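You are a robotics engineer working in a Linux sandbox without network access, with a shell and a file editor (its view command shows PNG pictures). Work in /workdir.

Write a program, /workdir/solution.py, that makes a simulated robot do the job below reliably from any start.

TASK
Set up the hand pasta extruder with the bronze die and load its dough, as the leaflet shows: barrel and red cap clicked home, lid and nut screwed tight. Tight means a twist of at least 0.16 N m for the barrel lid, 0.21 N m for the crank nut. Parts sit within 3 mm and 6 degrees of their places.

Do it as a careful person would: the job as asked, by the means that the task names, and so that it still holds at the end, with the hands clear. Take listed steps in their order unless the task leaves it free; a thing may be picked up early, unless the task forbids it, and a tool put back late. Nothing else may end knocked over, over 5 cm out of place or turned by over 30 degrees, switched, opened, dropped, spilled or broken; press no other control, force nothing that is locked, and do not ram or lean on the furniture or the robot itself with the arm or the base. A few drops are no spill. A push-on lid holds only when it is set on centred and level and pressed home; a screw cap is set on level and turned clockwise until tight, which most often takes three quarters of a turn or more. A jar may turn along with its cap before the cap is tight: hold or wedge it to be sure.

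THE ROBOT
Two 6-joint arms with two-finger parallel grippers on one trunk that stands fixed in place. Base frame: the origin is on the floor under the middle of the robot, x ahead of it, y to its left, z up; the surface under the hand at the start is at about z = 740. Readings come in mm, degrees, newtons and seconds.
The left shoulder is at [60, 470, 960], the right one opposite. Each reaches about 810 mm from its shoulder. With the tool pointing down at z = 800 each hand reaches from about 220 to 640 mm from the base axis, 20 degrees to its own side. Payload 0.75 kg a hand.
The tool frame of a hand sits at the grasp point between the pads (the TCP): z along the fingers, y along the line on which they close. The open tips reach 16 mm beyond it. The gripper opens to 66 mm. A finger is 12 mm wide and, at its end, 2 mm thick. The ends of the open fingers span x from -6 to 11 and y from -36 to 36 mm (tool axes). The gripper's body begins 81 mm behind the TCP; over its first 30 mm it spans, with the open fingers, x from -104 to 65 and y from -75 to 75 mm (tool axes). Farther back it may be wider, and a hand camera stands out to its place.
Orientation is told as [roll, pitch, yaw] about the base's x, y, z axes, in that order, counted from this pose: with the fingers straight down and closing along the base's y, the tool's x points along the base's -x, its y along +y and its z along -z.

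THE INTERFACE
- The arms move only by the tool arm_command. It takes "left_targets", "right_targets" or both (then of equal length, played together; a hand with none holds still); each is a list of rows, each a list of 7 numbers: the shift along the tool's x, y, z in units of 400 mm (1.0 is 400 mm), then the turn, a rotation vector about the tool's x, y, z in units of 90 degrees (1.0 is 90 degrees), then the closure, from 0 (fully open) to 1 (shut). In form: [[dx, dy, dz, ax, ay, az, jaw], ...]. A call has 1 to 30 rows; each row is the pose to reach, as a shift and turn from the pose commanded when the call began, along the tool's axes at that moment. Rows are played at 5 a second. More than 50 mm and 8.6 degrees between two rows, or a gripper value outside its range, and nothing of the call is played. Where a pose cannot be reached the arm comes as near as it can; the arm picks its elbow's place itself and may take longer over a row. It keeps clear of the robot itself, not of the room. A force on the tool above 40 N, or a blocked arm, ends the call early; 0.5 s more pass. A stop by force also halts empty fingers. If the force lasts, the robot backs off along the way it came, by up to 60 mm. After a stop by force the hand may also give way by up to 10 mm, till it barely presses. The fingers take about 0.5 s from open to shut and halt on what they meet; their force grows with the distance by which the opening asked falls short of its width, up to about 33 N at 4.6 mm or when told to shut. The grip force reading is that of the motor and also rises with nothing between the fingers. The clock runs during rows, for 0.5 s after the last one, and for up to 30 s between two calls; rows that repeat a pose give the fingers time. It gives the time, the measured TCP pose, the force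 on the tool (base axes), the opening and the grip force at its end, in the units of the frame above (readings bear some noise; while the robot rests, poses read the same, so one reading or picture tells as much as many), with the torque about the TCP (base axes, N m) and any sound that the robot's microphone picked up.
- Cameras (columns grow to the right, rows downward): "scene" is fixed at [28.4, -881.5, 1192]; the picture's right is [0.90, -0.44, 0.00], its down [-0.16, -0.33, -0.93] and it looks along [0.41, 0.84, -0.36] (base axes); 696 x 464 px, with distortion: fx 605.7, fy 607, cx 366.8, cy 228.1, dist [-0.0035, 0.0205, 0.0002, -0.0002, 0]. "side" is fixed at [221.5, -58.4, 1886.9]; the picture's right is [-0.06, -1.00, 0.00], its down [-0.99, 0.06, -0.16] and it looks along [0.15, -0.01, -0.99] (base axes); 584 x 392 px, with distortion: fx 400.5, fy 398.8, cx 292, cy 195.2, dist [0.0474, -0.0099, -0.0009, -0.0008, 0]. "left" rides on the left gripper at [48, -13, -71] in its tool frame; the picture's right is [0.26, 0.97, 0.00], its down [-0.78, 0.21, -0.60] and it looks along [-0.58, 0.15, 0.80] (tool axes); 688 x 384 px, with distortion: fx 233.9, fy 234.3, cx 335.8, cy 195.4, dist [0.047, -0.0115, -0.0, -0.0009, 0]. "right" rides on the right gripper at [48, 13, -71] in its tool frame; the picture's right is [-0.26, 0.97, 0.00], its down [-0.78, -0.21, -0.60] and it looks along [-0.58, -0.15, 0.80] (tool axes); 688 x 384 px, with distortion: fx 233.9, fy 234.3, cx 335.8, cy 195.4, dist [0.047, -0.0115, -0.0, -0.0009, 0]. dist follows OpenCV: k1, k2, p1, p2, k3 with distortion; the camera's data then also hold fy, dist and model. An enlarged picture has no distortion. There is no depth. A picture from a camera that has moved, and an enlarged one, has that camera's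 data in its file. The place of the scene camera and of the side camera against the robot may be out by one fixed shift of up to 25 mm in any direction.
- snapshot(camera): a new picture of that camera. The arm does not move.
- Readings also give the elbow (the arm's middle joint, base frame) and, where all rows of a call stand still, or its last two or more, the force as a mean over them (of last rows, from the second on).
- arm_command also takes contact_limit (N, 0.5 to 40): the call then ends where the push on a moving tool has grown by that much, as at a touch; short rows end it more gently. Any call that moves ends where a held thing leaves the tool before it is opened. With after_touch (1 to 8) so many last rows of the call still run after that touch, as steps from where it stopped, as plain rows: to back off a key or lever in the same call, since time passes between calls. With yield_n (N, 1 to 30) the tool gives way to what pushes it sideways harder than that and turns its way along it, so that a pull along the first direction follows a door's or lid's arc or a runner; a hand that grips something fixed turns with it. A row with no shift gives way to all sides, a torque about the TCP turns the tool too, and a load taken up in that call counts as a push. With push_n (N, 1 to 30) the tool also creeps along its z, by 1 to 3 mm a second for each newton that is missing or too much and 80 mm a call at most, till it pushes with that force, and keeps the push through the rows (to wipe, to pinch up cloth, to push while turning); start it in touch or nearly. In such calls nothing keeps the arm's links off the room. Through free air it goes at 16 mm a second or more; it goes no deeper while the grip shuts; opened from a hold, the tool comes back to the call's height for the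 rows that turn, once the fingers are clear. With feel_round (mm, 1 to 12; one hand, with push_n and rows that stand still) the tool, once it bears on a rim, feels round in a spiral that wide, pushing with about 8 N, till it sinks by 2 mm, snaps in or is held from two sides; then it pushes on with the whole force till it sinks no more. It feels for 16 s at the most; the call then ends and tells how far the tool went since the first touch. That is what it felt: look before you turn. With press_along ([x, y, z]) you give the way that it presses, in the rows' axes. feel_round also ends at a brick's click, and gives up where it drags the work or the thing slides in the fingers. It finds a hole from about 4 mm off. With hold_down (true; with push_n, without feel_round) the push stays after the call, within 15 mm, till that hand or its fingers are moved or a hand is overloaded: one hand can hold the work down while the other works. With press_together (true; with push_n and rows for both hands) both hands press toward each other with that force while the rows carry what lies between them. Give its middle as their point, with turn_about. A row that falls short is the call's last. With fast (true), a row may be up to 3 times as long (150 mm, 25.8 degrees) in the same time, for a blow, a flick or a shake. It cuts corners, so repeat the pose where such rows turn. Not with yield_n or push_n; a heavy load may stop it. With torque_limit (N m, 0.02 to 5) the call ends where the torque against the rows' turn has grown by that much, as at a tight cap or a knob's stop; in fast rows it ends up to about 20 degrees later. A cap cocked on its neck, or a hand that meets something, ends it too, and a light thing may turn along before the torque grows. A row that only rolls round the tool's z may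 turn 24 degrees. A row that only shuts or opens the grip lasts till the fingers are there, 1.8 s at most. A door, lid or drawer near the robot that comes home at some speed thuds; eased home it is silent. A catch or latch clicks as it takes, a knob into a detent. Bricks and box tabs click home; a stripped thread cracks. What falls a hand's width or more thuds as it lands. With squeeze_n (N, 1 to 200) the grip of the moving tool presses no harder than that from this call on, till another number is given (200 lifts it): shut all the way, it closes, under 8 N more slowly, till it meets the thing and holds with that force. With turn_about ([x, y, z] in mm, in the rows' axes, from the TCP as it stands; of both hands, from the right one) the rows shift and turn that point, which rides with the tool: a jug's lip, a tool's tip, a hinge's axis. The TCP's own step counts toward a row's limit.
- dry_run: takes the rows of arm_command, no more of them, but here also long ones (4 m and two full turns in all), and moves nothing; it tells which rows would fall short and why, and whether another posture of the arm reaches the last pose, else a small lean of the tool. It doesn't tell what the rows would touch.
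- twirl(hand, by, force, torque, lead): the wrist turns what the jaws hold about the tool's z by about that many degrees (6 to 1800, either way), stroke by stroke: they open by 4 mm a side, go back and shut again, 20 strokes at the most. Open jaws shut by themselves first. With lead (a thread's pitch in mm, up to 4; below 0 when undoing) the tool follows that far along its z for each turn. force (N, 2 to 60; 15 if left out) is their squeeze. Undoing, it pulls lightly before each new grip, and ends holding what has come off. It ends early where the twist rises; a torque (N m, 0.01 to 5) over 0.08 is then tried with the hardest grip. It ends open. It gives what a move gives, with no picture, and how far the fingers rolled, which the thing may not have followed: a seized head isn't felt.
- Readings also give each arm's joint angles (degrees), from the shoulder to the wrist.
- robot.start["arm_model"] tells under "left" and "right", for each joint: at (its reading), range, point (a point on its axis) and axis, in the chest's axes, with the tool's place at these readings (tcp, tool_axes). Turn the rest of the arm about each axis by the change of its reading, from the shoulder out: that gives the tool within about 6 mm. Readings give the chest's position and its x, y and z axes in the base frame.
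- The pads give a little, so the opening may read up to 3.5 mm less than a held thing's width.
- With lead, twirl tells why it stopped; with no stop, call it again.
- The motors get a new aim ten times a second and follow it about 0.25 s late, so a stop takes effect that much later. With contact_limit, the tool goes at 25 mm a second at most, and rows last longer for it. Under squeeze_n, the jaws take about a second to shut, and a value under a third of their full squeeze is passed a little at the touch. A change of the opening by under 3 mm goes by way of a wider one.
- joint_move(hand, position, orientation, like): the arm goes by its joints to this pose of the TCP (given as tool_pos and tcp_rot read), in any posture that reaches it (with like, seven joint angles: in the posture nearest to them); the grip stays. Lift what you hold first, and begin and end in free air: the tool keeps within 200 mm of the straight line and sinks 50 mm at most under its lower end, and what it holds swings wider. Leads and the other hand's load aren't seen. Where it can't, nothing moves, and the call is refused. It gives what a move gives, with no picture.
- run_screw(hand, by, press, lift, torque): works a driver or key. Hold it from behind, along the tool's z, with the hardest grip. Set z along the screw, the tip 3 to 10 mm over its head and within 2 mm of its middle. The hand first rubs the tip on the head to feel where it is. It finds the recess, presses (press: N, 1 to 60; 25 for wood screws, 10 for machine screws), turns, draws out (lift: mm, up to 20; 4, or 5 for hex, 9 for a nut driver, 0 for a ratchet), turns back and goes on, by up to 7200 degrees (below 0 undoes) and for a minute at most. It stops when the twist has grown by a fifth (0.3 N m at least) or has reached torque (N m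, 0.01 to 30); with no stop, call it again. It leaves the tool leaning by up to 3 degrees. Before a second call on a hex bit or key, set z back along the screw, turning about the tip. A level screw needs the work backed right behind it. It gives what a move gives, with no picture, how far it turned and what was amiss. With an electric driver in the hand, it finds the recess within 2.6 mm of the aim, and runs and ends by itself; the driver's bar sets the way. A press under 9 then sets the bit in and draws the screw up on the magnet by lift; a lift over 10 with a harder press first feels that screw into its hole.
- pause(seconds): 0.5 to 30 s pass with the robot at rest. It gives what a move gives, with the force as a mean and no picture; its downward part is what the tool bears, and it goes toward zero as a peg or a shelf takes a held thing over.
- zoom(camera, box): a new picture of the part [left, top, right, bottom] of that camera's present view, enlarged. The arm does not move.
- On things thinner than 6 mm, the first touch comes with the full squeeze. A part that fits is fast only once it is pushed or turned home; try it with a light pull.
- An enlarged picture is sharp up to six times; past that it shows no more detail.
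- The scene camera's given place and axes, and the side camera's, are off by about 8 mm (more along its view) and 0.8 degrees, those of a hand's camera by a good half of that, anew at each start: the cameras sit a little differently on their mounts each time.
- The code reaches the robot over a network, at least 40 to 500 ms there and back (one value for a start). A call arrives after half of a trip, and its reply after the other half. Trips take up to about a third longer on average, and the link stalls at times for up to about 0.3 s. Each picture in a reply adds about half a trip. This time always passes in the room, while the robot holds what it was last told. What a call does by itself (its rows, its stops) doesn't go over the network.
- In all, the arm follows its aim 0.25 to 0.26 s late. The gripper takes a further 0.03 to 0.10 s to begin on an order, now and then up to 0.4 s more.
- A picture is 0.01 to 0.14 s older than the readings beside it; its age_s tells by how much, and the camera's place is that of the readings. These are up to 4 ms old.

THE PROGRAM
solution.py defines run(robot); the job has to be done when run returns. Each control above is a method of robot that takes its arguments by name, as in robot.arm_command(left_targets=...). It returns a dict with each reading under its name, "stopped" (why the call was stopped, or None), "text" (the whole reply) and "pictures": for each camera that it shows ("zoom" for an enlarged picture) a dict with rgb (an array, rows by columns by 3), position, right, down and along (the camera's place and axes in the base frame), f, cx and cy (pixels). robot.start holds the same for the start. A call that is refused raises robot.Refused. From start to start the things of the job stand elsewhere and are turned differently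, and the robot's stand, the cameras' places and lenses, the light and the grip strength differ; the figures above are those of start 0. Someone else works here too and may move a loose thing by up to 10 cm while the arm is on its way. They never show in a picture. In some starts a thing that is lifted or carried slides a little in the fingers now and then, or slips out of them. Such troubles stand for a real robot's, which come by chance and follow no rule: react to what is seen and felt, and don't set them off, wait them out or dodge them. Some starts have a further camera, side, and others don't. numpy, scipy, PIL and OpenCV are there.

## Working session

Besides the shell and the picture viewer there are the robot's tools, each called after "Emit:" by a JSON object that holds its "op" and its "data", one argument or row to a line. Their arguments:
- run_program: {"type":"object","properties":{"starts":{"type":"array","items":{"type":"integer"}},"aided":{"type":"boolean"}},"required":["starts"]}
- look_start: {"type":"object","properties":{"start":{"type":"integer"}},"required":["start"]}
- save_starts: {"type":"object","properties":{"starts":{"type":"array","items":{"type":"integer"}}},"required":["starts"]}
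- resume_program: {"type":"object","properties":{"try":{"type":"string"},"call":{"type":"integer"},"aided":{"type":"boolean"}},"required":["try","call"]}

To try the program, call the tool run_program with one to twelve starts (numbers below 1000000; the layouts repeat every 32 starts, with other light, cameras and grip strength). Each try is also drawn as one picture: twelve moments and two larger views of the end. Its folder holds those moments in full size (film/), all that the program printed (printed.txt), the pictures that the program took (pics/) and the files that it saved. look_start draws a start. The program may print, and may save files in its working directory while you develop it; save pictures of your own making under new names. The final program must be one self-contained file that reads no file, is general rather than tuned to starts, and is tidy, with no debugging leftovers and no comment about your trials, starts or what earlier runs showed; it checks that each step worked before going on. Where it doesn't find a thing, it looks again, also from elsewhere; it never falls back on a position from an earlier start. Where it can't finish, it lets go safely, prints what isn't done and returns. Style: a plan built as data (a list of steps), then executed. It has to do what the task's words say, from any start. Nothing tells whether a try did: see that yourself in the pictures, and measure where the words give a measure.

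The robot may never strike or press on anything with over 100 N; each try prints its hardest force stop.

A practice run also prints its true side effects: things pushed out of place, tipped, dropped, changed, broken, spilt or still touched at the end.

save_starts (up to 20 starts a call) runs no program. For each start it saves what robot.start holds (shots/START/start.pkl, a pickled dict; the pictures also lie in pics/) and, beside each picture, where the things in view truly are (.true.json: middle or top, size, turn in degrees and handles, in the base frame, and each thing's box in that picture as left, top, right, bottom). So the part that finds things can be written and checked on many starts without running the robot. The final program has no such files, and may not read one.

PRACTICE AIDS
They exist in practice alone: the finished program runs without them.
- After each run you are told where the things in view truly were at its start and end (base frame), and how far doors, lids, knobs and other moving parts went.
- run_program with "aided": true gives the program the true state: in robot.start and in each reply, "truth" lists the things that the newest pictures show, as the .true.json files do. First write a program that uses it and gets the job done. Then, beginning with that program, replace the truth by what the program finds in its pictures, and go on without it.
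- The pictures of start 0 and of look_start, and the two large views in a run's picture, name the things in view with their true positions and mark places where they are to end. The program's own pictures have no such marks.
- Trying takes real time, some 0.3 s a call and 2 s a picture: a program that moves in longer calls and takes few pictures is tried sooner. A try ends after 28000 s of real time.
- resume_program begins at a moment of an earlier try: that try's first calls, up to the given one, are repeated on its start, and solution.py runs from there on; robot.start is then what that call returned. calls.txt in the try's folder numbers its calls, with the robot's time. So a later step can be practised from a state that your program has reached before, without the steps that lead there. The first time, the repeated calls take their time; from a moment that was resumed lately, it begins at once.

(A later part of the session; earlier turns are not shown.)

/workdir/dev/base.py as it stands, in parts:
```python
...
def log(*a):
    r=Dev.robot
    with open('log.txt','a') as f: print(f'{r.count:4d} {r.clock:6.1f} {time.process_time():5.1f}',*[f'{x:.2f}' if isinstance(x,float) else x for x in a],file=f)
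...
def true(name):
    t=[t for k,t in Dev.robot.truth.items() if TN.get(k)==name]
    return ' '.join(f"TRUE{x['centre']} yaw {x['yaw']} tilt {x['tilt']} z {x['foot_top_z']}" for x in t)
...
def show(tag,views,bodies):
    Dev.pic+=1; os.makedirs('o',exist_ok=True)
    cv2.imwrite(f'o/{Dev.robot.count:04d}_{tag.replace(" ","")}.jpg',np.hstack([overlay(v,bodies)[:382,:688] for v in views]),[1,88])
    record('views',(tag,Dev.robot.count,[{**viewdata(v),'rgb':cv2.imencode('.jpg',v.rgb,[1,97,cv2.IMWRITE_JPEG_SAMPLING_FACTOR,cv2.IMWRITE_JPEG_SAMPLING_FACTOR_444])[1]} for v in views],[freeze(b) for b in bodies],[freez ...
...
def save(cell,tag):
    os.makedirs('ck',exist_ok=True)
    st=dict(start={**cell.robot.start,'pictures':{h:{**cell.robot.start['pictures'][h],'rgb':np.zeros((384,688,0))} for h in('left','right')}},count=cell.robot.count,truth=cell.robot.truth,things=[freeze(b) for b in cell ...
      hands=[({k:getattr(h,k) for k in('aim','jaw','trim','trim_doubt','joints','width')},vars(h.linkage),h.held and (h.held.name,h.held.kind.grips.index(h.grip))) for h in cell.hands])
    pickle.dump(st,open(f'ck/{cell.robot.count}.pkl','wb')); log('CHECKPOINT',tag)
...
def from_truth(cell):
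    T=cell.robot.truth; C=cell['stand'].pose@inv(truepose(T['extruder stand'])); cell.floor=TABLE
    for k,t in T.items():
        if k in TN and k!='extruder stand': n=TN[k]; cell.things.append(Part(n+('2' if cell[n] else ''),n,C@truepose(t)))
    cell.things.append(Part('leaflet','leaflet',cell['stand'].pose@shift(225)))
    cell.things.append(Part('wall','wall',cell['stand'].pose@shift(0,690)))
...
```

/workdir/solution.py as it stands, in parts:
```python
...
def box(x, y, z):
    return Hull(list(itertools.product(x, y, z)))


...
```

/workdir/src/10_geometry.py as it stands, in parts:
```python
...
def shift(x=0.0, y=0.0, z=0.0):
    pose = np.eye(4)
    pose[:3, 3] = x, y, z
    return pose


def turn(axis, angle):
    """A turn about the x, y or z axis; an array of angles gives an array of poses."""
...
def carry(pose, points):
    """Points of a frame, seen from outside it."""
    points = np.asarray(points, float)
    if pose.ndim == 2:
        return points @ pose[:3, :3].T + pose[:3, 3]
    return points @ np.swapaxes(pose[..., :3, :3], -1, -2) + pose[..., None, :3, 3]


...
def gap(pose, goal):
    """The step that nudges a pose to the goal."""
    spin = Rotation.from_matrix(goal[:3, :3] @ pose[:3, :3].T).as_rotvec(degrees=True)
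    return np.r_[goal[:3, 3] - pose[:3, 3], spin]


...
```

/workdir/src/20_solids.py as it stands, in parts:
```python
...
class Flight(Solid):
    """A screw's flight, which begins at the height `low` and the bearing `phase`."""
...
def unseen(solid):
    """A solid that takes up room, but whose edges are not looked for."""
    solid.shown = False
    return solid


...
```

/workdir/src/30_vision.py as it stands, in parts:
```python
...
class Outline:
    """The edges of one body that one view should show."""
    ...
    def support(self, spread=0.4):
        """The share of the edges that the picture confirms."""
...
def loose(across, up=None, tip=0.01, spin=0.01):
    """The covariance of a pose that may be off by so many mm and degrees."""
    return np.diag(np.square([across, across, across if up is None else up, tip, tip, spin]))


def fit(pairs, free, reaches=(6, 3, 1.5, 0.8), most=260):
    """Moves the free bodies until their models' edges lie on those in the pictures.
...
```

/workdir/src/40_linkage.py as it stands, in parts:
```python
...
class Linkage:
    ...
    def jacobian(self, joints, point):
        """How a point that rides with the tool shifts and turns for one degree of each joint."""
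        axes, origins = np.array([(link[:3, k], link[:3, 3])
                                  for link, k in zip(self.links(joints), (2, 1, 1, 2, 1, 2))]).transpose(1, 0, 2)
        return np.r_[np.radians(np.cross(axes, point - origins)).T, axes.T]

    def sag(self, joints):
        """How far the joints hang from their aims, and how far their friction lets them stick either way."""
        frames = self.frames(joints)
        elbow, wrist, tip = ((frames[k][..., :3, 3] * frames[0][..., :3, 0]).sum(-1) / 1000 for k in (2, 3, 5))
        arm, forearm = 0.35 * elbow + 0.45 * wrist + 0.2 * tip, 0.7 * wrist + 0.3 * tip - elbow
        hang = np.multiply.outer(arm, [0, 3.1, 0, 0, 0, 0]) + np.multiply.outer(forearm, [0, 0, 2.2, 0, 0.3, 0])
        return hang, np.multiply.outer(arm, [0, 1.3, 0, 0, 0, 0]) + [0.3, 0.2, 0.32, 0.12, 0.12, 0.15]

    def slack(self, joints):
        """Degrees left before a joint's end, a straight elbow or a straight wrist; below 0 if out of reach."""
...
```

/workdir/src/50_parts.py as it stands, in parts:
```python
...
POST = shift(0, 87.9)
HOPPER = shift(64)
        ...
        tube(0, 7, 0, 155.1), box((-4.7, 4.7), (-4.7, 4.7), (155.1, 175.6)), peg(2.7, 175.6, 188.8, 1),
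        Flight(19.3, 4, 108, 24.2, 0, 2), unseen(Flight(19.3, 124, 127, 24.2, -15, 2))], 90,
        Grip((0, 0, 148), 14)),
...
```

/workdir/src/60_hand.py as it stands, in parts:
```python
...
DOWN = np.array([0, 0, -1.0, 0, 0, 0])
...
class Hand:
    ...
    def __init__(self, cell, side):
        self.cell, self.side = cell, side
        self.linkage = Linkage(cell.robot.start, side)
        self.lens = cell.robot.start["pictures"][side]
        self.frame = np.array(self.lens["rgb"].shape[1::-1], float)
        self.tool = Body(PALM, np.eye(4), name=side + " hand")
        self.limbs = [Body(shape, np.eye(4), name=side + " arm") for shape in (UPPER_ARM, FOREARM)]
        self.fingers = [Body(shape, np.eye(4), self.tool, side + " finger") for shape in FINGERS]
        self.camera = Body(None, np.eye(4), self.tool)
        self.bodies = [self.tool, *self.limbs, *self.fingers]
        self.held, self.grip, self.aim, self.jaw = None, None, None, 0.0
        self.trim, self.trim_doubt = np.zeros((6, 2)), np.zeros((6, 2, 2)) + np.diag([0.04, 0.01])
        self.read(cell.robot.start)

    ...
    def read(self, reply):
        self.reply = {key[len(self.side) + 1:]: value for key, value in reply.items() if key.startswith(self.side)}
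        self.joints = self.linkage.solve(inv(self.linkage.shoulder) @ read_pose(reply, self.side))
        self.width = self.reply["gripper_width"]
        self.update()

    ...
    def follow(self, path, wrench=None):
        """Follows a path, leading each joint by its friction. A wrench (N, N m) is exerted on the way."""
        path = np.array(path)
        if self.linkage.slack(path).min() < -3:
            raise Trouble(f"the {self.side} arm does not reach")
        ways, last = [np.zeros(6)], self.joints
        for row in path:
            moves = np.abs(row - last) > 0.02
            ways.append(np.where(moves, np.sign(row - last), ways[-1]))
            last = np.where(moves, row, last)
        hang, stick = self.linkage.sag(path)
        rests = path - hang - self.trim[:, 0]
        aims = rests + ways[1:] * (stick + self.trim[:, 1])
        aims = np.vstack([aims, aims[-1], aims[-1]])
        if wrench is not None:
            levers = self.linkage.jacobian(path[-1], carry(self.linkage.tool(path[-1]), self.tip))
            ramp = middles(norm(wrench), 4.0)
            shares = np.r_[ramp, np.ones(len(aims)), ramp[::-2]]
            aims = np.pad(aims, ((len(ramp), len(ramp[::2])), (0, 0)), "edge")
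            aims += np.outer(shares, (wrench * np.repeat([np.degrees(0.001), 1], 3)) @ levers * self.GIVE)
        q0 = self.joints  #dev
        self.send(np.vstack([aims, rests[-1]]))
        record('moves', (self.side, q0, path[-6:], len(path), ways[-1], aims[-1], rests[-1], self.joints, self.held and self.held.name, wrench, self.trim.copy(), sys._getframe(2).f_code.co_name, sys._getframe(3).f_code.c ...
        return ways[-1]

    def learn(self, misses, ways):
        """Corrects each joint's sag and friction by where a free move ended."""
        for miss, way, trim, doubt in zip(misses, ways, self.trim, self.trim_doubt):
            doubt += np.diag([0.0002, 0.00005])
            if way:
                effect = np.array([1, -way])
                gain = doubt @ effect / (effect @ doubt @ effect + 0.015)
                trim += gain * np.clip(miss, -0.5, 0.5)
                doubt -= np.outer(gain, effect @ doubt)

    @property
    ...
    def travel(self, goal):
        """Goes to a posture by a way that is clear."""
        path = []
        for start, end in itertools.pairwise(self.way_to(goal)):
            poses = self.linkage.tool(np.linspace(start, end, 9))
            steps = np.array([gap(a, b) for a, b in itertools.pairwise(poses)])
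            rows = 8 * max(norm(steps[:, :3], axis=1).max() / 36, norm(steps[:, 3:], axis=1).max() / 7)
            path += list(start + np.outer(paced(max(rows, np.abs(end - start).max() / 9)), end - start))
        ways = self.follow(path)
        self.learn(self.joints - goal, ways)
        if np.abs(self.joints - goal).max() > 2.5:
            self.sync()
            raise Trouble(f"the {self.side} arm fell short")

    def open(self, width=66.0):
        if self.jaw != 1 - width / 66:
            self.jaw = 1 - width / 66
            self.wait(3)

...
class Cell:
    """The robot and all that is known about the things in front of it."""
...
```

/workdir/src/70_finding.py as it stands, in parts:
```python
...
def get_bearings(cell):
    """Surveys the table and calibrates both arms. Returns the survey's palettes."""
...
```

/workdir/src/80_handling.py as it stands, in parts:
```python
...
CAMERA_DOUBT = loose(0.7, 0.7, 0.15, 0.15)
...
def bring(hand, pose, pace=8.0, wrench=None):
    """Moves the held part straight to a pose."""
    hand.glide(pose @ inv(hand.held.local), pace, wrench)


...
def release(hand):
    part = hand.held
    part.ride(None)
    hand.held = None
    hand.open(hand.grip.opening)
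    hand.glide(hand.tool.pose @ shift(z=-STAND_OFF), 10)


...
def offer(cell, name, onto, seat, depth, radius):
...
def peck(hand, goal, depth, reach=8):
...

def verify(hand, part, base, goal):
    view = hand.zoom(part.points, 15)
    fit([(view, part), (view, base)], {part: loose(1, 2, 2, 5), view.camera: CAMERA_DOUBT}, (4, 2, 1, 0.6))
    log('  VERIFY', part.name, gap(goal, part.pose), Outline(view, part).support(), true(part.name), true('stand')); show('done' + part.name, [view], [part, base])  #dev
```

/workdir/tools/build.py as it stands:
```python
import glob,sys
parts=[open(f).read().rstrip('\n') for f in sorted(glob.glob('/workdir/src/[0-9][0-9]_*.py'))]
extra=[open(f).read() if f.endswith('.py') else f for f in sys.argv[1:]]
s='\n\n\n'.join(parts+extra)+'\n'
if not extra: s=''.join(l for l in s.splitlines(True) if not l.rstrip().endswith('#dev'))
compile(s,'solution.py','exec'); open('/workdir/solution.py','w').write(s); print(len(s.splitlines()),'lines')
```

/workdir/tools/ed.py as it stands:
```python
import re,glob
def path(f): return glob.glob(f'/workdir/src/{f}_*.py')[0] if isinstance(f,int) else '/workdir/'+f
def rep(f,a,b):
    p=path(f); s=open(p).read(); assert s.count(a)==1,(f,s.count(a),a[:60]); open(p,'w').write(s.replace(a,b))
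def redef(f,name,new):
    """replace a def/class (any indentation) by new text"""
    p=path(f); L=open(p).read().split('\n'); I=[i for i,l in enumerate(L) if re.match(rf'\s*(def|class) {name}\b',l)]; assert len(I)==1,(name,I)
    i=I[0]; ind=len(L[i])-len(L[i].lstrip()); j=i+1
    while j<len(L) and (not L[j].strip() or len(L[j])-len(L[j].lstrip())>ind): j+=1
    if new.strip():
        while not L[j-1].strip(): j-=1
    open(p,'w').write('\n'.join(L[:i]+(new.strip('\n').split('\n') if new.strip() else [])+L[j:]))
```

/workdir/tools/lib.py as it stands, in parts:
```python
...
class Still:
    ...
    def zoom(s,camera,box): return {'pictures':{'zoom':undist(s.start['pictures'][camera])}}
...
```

View /workdir/view/a.png

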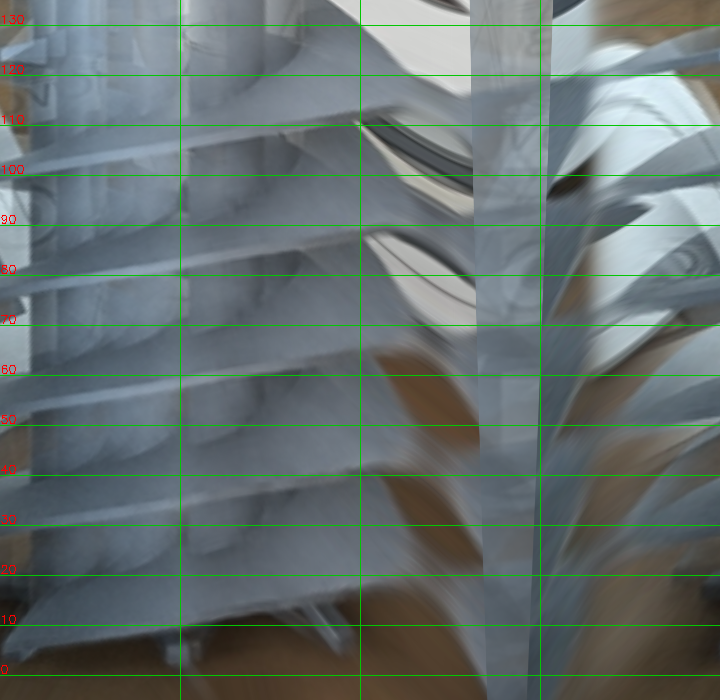

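```bash
cd /workdir && cat > /tmp/e.py <<'E'
exec(open('tools/ed.py').read())
rep(50,'Flight(19.3, 4, 108, 24.2, 0, 2), unseen(Flight(19.3, 124, 127, 24.2, -15, 2))]','Flight(19.2, 4.3, 125.8, 24, 0, 2), box((-18, 18), (-2, 2), (0, 4)), box((-2, 2), (-18, 18), (0, 4))]')
redef(40,'sag','''
    def sag(self, joints):
        """How far the joints hang from their aims, and how far their friction lets them stick either way."""
        links = self.links(joints)
        elbow, wrist, palm = links[2][:3, 3], links[3][:3, 3], carry(links[5], (0, 0, -100))
        lever = sum(-share * np.degrees(self.jacobian(joints, mass)[2]) * (np.arange(6) < count) / 1000
                    for share, mass, count in ((0.35, elbow, 2), (0.25, wrist, 3), (0.4, palm, 6)))
        return lever * [0, 3.15, 2.4, 14, 11, 0], np.abs(lever) * [0, 1.5, 0, 0, 0, 0] + [0.27, 0.12, 0.28, 0.2, 0.07, 0.3]
''')
rep(60,'''        hang, stick = self.linkage.sag(path)
        rests = path - hang - self.trim[:, 0]
''','''        hang, stick = np.linspace(self.linkage.sag(path[0]), self.linkage.sag(path[-1]), len(path)).transpose(1, 0, 2)
        rests = path - hang * (1 + self.trim[:, 2]) - self.trim[:, 0]
''')
rep(60,'np.zeros((6, 2)), np.zeros((6, 2, 2)) + np.diag([0.04, 0.01])','np.zeros((6, 3)), np.zeros((6, 3, 3)) + np.diag([0.02, 0.003, 0.05])')
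redef(60,'learn','''
    def learn(self, misses, ways):
        """Corrects each joint's rest, friction and sag by where a free move ended."""
        effects = np.c_[np.ones(6), -ways, self.linkage.sag(self.joints)[0]]
        for miss, effect, trim, doubt in zip(misses, effects, self.trim, self.trim_doubt):
            if effect[1]:
                gain = doubt @ effect / (effect @ doubt @ effect + 0.04)
                trim += gain * np.clip(miss, -0.5, 0.5)
                doubt -= np.outer(gain, effect @ doubt)
''')
rep(60,'''        self.learn(self.joints - goal, ways)
''','''        if not self.held:
            self.learn(self.joints - goal, ways)
''')
redef(80,'verify','''
def verify(hand, part, base, goal):
    view = hand.zoom(part.points, 15)
    part.pose = goal
    fit([(view, part), (view, base)], {part: loose(0.5, 2, 0.5, 3), view.camera: CAMERA_DOUBT}, (4, 2, 1, 0.6))
    log('  VERIFY', part.name, gap(goal, part.pose), Outline(view, part).support(), true(part.name)); show('done' + part.name, [view], [part, base])  #dev
''')
E
python3 /tmp/e.py
cat > dev/e3.py <<'E'
def press(hand,goal,forces):
    for F in forces:
        bring(hand,goal,3,F*DOWN); log('  press',F,gap(goal,hand.held.pose),hand.width)
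        if 'snap' in hand.cell.robot.last['text']: break
def experiment(robot):
    cell=Cell(robot); get_bearings(cell); from_truth(cell); save(cell,'bearings')
    for name,onto,seat,depth,r,F in[('wire arm','stand',POST@shift(z=52.2)@turn('z',164.5),31.1,9,[]),('die','stand',shift(z=69.3),21.7,30,[]),('cap','stand',POST@shift(z=73),10.3,9,[6,10,14,20]),('barrel','stand',shift(z=77)@turn('z',-90),14,32,[14,20,26]),('funnel','barrel',HOPPER@shift(z=97),8,25,[2]),('auger','barrel',shift(z=14)@turn('z',135),136,26,[2]),('lid','barrel',shift(z=137.2),66,30,[2])]:
        hand,goal,joint=offer(cell,name,onto,seat,depth,r); cell.goal=goal,joint; save(cell,'offered '+name)
        if name=='lid': break
        try: peck(hand,goal,depth)
        except Trouble as e: log(e)
        bring(hand,goal,4); log('  down',gap(goal,hand.held.pose)); press(hand,goal,F); release(hand); verify(hand.other,cell[name],cell[onto],goal); save(cell,'done '+name)
E
python3 tools/build.py dev/base.py dev/e3.py
```

```text
1535 lines
```

Emit:
{"op": "run_program", "data": {
  "starts": [0],
  "aided": true
}}

```text
start 0: the program ran to its end; ended at 485 s after 218 calls; force stops 0; side effects: hp lid is still touched; picture: runs/016_start0/film.png
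truly, at the start (base frame, mm): small floured pan middle [315.0, 118.0, 750.0], turned -175.0 degrees; swing wire arm middle [401.0, 437.0, 751.0], turned 90.0 degrees; bronze rigatoni die middle [390.0, -184.0, 751.0], turned -165.0 degrees; hopper funnel middle [523.0, 204.0, 758.0], turned -82.0 degrees; feed auger middle [610.0, -134.0, 834.0], turned 101.0 degrees; extruder crank middle [293.0, -325.0, 751.0], turned -83.0 degrees; firm dough ball middle [590.0, 276.0, 754.0], turned -146.0 degrees; firm dough ball middle [431.0, 226.0, 754.0], turned -3.0 degrees; loop pusher middle [449.0, 318.0, 786.0], turned 86.0 degrees; post cap middle [273.0, -41.0, 748.0], turned -165.0 degrees; extruder barrel middle [562.0, -469.0, 815.0], turned 85.0 degrees; barrel lid middle [629.0, 41.0, 755.0], turned 176.0 degrees; crank nut middle [389.0, -353.0, 749.0], turned -50.0 degrees; steel spaghetti die middle [306.0, -115.0, 751.0], turned -90.0 degrees; extruder stand middle [481.0, 6.0, 785.0], turned -90.0 degrees; dough board middle [521.0, 315.0, 744.0], turned -90.0 degrees
truly, at the end (base frame, mm): small floured pan middle [315.0, 118.0, 750.0], turned -175.0 degrees; swing wire arm middle [410.0, 118.0, 801.0], turned 165.0 degrees; bronze rigatoni die middle [471.0, 0.0, 820.0], turned -163.0 degrees; hopper funnel middle [468.0, -64.0, 932.0], turned -169.0 degrees; feed auger middle [470.0, 0.0, 925.0], turned 133.0 degrees; extruder crank middle [293.0, -325.0, 751.0], turned -83.0 degrees; firm dough ball middle [590.0, 276.0, 754.0], turned -146.0 degrees; firm dough ball middle [431.0, 226.0, 754.0], turned -3.0 degrees; loop pusher middle [449.0, 318.0, 786.0], turned 86.0 degrees; post cap middle [471.0, 88.0, 821.0], turned -142.0 degrees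; extruder barrel middle [470.0, -27.0, 892.0], turned -92.0 degrees; barrel lid middle [471.0, -2.0, 1042.0], turned 178.0 degrees; crank nut middle [389.0, -353.0, 749.0], turned -50.0 degrees; extruder stand middle [481.0, 6.0, 785.0], turned -90.0 degrees; steel spaghetti die middle [306.0, -115.0, 751.0], turned -90.0 degrees; leaflet middle [776.0, -16.0, 873.0], turned -91.0 degrees
```

```bash
cd /workdir && grep -v "at grip\|shut\|CHECKPOINT off" runs/016*/log.txt | sed 's/array//g' | cut -c1-220; tail -n 3 runs/016*/log.txt | cut -c1-60
```

```text
   1    0.8   1.0 TEXT joint_move 
   2    5.4   1.0 TEXT arm_command right joints allow a turn about the tool's z of: [180.0, -160.0]
   4    8.6   1.0 TEXT arm_command left joints allow a turn about the tool's z of: [220.0, -120.0]
  72  137.4  14.8 CHECKPOINT bearings
  74  142.5  15.3 take wire arm left tilt 0.00 moved [-1.1 -0.   0.  -0.   0.   0.7] support 0.86
  79  152.3  15.4   hold [ 0.9  0.5 -0.3 -1.1 -0.6  1.1] support 0.89 w 16.80
  85  163.7  16.0   gauge [-0.9 -0.9  0.5  1.4  0.7  1.3] sd [0.05, 0.15, 0.09, 0.2, 0.18, 0.2] sup [0.91, 0.79, 0.9, 0.92, 0.91, 0.92] cams [([-0.5, -1.2,  0.2, -0. , -0. ,  0. ]), ([-0.2,  1.4, -0.8, -0.1, -0.2,  0.1])
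  86  166.1  16.1   above [-0.6  0.  35.5 -0.1  0.  -0.1]
  87  169.1  16.1   peck [ 0.2  0.2 -0.3  0.  -0.2  0.1] [2.2, -0.9, -1.4]
  88  171.9  16.1   down [ 0.2 -0.2  0.2  0.   0.1 -0. ]
  91  176.4  16.2   VERIFY wire arm [ 0.2 -0.3  0.5 -0.5 -2.  -0.3] 0.87 TRUE[410.0, 118.0, 800.0] yaw 164.0 tilt 3 z [783.0, 817.0]
  91  176.4  16.2 CHECKPOINT done wire arm
  93  181.0  16.9 take die right tilt 15.00 moved [0.2 1.1 0.1 0.1 0.  2.1] support 0.92
  98  190.9  17.0   hold [-0.9 -0.2 -0.8  0.3 -0.7 -0.4] support 0.93 w 12.00
 104  208.5  17.5   gauge [-0.4 -0.4 -0.2 -0.   0.1  0.1] sd [0.07, 0.06, 0.08, 0.16, 0.15, 2.99] sup [0.94, 0.9, 0.92, 0.84] cams [([-0.3, -0.3, -0.1, -0. ,  0. ,  0. ]), ([-1.1,  0.7, -0.4,  0. , -0.1, -0.1])]
 105  211.0  17.6   above [-0.1 -1.7 20.3 -0.5  0.2  0.2]
 106  213.4  17.6   peck [ 0.1 -0.4 -1.  -0.2 -0.   0. ] [0.9, 1.3, -1.6]
 107  215.8  17.6   down [-0.1  0.2  0.2  0.1  0.  -0. ]
 110  220.4  17.8   VERIFY die [-0.4  0.1  0.3 -0.1 -0.1 -0. ] 0.96 TRUE[471.0, 0.0, 820.0] yaw -163.0 tilt 0 z [809.0, 831.0]
 110  220.4  17.8 CHECKPOINT done die
 113  226.9  19.0 take cap left tilt 5.00 moved [ 0.5 -0.3  0.6 -0.1 -0.1  2.2] support 0.96
 118  236.7  19.1   hold [ 0.2  0.3  0.4 -0.2 -0.5  0. ] support 0.95 w 16.00
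 124  253.6  19.5   gauge [-0.1 -0.7 -0.3  0.4  0.3  0. ] sd [0.08, 0.13, 0.09, 0.32, 0.28, 3.0] sup [0.96, 0.86, 0.98, 0.8] cams [([-0.4, -0.9, -0. ,  0.1, -0.1,  0.1]), ([-1. ,  0.3, -0.2,  0. , -0. , -0.2])]
 125  255.8  19.6   above [-0.8  0.  14.  -0.1  0.2  0.1]
 126  258.7  19.6   peck [-0.2  0.4  1.   0.  -0.1  0.1] [-0.5, 1.4, -0.4]
 127  260.5  19.6   down [-0.   0.1  1.4 -0.1 -0.1  0.1]
 128  262.7  19.6   press 6 [ 0.6 -0.2  0.9 -0.  -0.1 -0.2] 16.00
 129  265.1  19.6 TEXT arm_command left joints allow a turn about the tool's z of: [170.0, -170.0] | heard: snap
 129  265.1  19.6   press 10 [ 0.2  0.1 -0.3 -0.2 -0.1  0.1] 16.00
 132  269.5  19.8   VERIFY cap [-0.2  0.2 -0.7 -0.2  0.  -0. ] 0.92 TRUE[471.0, 88.0, 821.0] yaw -142.0 tilt 0 z [813.0, 829.0]
 132  269.5  19.8 CHECKPOINT done cap
 136  282.7  20.6 take barrel right tilt 20.00 moved [-0.2  0.6 -0.1 -0.2  0.3 -0.3] support 0.94
 140  291.1  20.7   hold [-0.2 -0.2 -0.3  0.1 -0.1  0.2] support 0.79 w 48.90
 148  311.6  21.5   gauge [-1.1 -1.1  0.6 -0.1  0.1 -0.3] sd [0.08, 0.13, 0.1, 0.08, 0.07, 0.09] sup [0.83, 0.86, 0.83, 0.85, 0.84, 0.85] cams [([-1. , -1. ,  0.2,  0. , -0.1,  0.1]), ([-0.8,  0.9, -0.3,  0.1,  0. , -0.3
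 149  314.6  21.7   above [-1.1 -1.9 16.2 -0.5  0.2  0. ]
 150  317.5  21.7   peck [ 2.6  2.2  3.   0.7 -0.4 -0.2] [7.2, 8.6, 4.8]
 151  319.9  21.7   above [-3.6 -4.  14.2 -0.6  0.5 -0. ]
 152  322.5  21.7   peck [ 0.3 -0.8  5.7  0.4 -0.5  0.1] [-2.1, -2.9, 0.0]
 153  324.7  21.7   above [-1.8 -2.5 13.7 -0.5  0.1  0.1]
 154  327.1  21.7   peck [ 0.2  0.2  6.6  0.5 -0.5 -0.1] [-1.3, -0.8, 1.6]
 155  329.3  21.7   above [-3.1 -1.4 17.  -0.1  0.2 -0. ]
 156  332.1  21.7   peck [-2.  -3.4 -5.3 -0.4  0.2 -0.1] [4.6, 3.8, -1.3]
 157  334.0  21.7 TEXT arm_command right joints allow a turn about the tool's z of: [180.0, -160.0] | heard: snap
 157  334.0  21.7   down [-1.2 -2.4  0.9 -0.5  0.1  0.6]
 158  336.8  21.8   press 14 [-1.3 -2.7  0.8 -0.5  0.1  0.6] 48.50
 159  340.3  21.8   press 20 [-0.9 -2.3  0.7 -0.3 -0.   0.6] 48.50
 160  343.9  21.8   press 26 [-0.7 -2.1  0.6 -0.3 -0.   0.6] 48.50
 163  349.1  22.0   VERIFY barrel [ 0.7  0.4  0.3  0.6 -0.3 -2. ] 0.81 TRUE[470.0, -28.0, 892.0] yaw -92.0 tilt 1 z [816.0, 968.0]
 163  349.1  22.0 CHECKPOINT done barrel
 166  356.2  22.6 take funnel left tilt 35.00 moved [ 0.8  2.2  0.5 -0.   0.1 -0.1] support 0.88
 170  365.0  22.7   hold [-0.6  0.4 -0.1 -0.  -0.1  0. ] support 0.82 w 56.30
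 176  387.1  24.7   gauge [-0.1  0.9 -0.8  0.2  0.  -2.4] sd [0.1, 0.09, 0.07, 0.1, 0.11, 1.31] sup [0.86, 0.85, 0.74, 0.81] cams [([-0.1,  0.2, -0.7,  0.1, -0. ,  0.1]), ([-0.5, -0.4, -0.6,  0.6, -0. , -0.3])]
 177  389.6  24.7   above [-0.3  0.4  6.1  0.3 -0.   0. ]
 178  392.0  24.7   peck [ 0.1  1.1  2.8 -0.1 -0.3 -0.1] [-5.6, 6.5, -2.0]
 179  393.8  24.7   down [ 0.5 -0.9 -0.1 -0.2 -0.1  0.1]
 180  396.0  24.7   press 2 [-0.4  0.3  2.  -0.  -0.1  0.1] 56.10
 183  400.5  24.9   VERIFY funnel [ 0.2  0.1  0.5 -0.2  0.1  0.2] 0.69 TRUE[468.0, -64.0, 932.0] yaw -169.0 tilt 1 z [914.0, 950.0]
 183  400.5  24.9 CHECKPOINT done funnel
 185  405.1  25.9 take auger right tilt 40.00 moved [ 0.1  0.4 -0.2 -0.1  0.   2.1] support 0.81
 190  415.1  26.0   hold [ 0.1  0.   0.2  1.3 -0.   1.5] support 0.81 w 12.60
 197  431.9  26.4   gauge [ 0.3 -2.9  1.8 -0.2  0.1  0.2] sd [0.16, 0.2, 0.12, 0.1, 0.1, 0.34] sup [0.89, 0.0, 0.79, 0.75, 0.83, 0.78] cams [([ 0.3, -1.9,  1.5, -0.1, -0.1, -0.1]), ([-0.6, -0.1, -0. , -0.2,  0. , -0. ])]
 198  434.6  26.5   above [  1.2   0.1 142.1  -0.   -0.1   0. ]
 199  437.8  26.5   peck [ 0.7 -1.5 -4.8 -0.4  0.1 -0.2] [6.2, 6.9, 2.2]
 201  446.2  26.5   down [ 0.9 -0.2  0.9 -0.   0.1  0.1]
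 202  448.4  26.5   press 2 [ 0.1 -1.6  1.1 -0.2 -0.   0.1] 12.60
 205  452.9  26.7   VERIFY auger [-1.1 -0.5  0.8 -0.5  0.3  0.4] 0.93 TRUE[470.0, 0.0, 925.0] yaw 133.0 tilt 0 z [831.0, 1020.0]
 205  452.9  26.7 CHECKPOINT done auger
 207  457.5  27.1 take lid left tilt 45.00 moved [ 1.7  1.3  0.9 -0.  -0.1 -0.4] support 0.95
 212  467.2  27.2   hold [-0.5  0.2 -0.2 -0.7  0.5 -0.4] support 0.87 w 22.70
 218  484.5  28.2   gauge [-0.2 -0.2 -1.3 -0.2  0.5 -3.3] sd [0.17, 0.15, 0.17, 0.15, 0.14, 1.03] sup [0.88, 0.9, 0.9, 0.87] cams [([ 0.2, -0.4, -1.3, -0. ,  0.1, -0. ]), ([ 1.2,  0.5, -0.5, -0. ,  0. , -0.1])]
 218  484.5  28.3 END
 218  484.5  28.2   gauge [-0.2 -0.2 -1.3 -0.2  0.5 -3.3] sd
 218  484.5  28.3 CHECKPOINT offered lid
 218  484.5  28.3 END
```

```bash
cd /workdir && ls && wc -l src/*.py dev/*.py tools/*.py
```

```text
dev
pics
runs
shots
solution.py
src
start0
tools
view
    97 src/10_geometry.py
   229 src/20_solids.py
   190 src/30_vision.py
   135 src/40_linkage.py
   112 src/50_parts.py
    89 src/55_search.py
   314 src/60_hand.py
    85 src/70_finding.py
   171 src/80_handling.py
    21 src/base0.py
    74 src/kin0.py
    79 dev/base.py
    18 dev/e1.py
    13 dev/e2.py
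    12 dev/e3.py
    14 dev/e4.py
     6 tools/build.py
    12 tools/ed.py
    17 tools/lay.py
    44 tools/lib.py
    38 tools/meas1.py
    59 tools/meas2.py
    26 tools/meas3.py
    41 tools/meas4.py
     9 tools/meas5.py
    25 tools/meas6.py
    66 tools/meas7.py
    15 tools/mont.py
    17 tools/offline.py
    10 tools/ov.py
    15 tools/plot.py
    44 tools/pshapes.py
    11 tools/stitch.py
  2108 total
```

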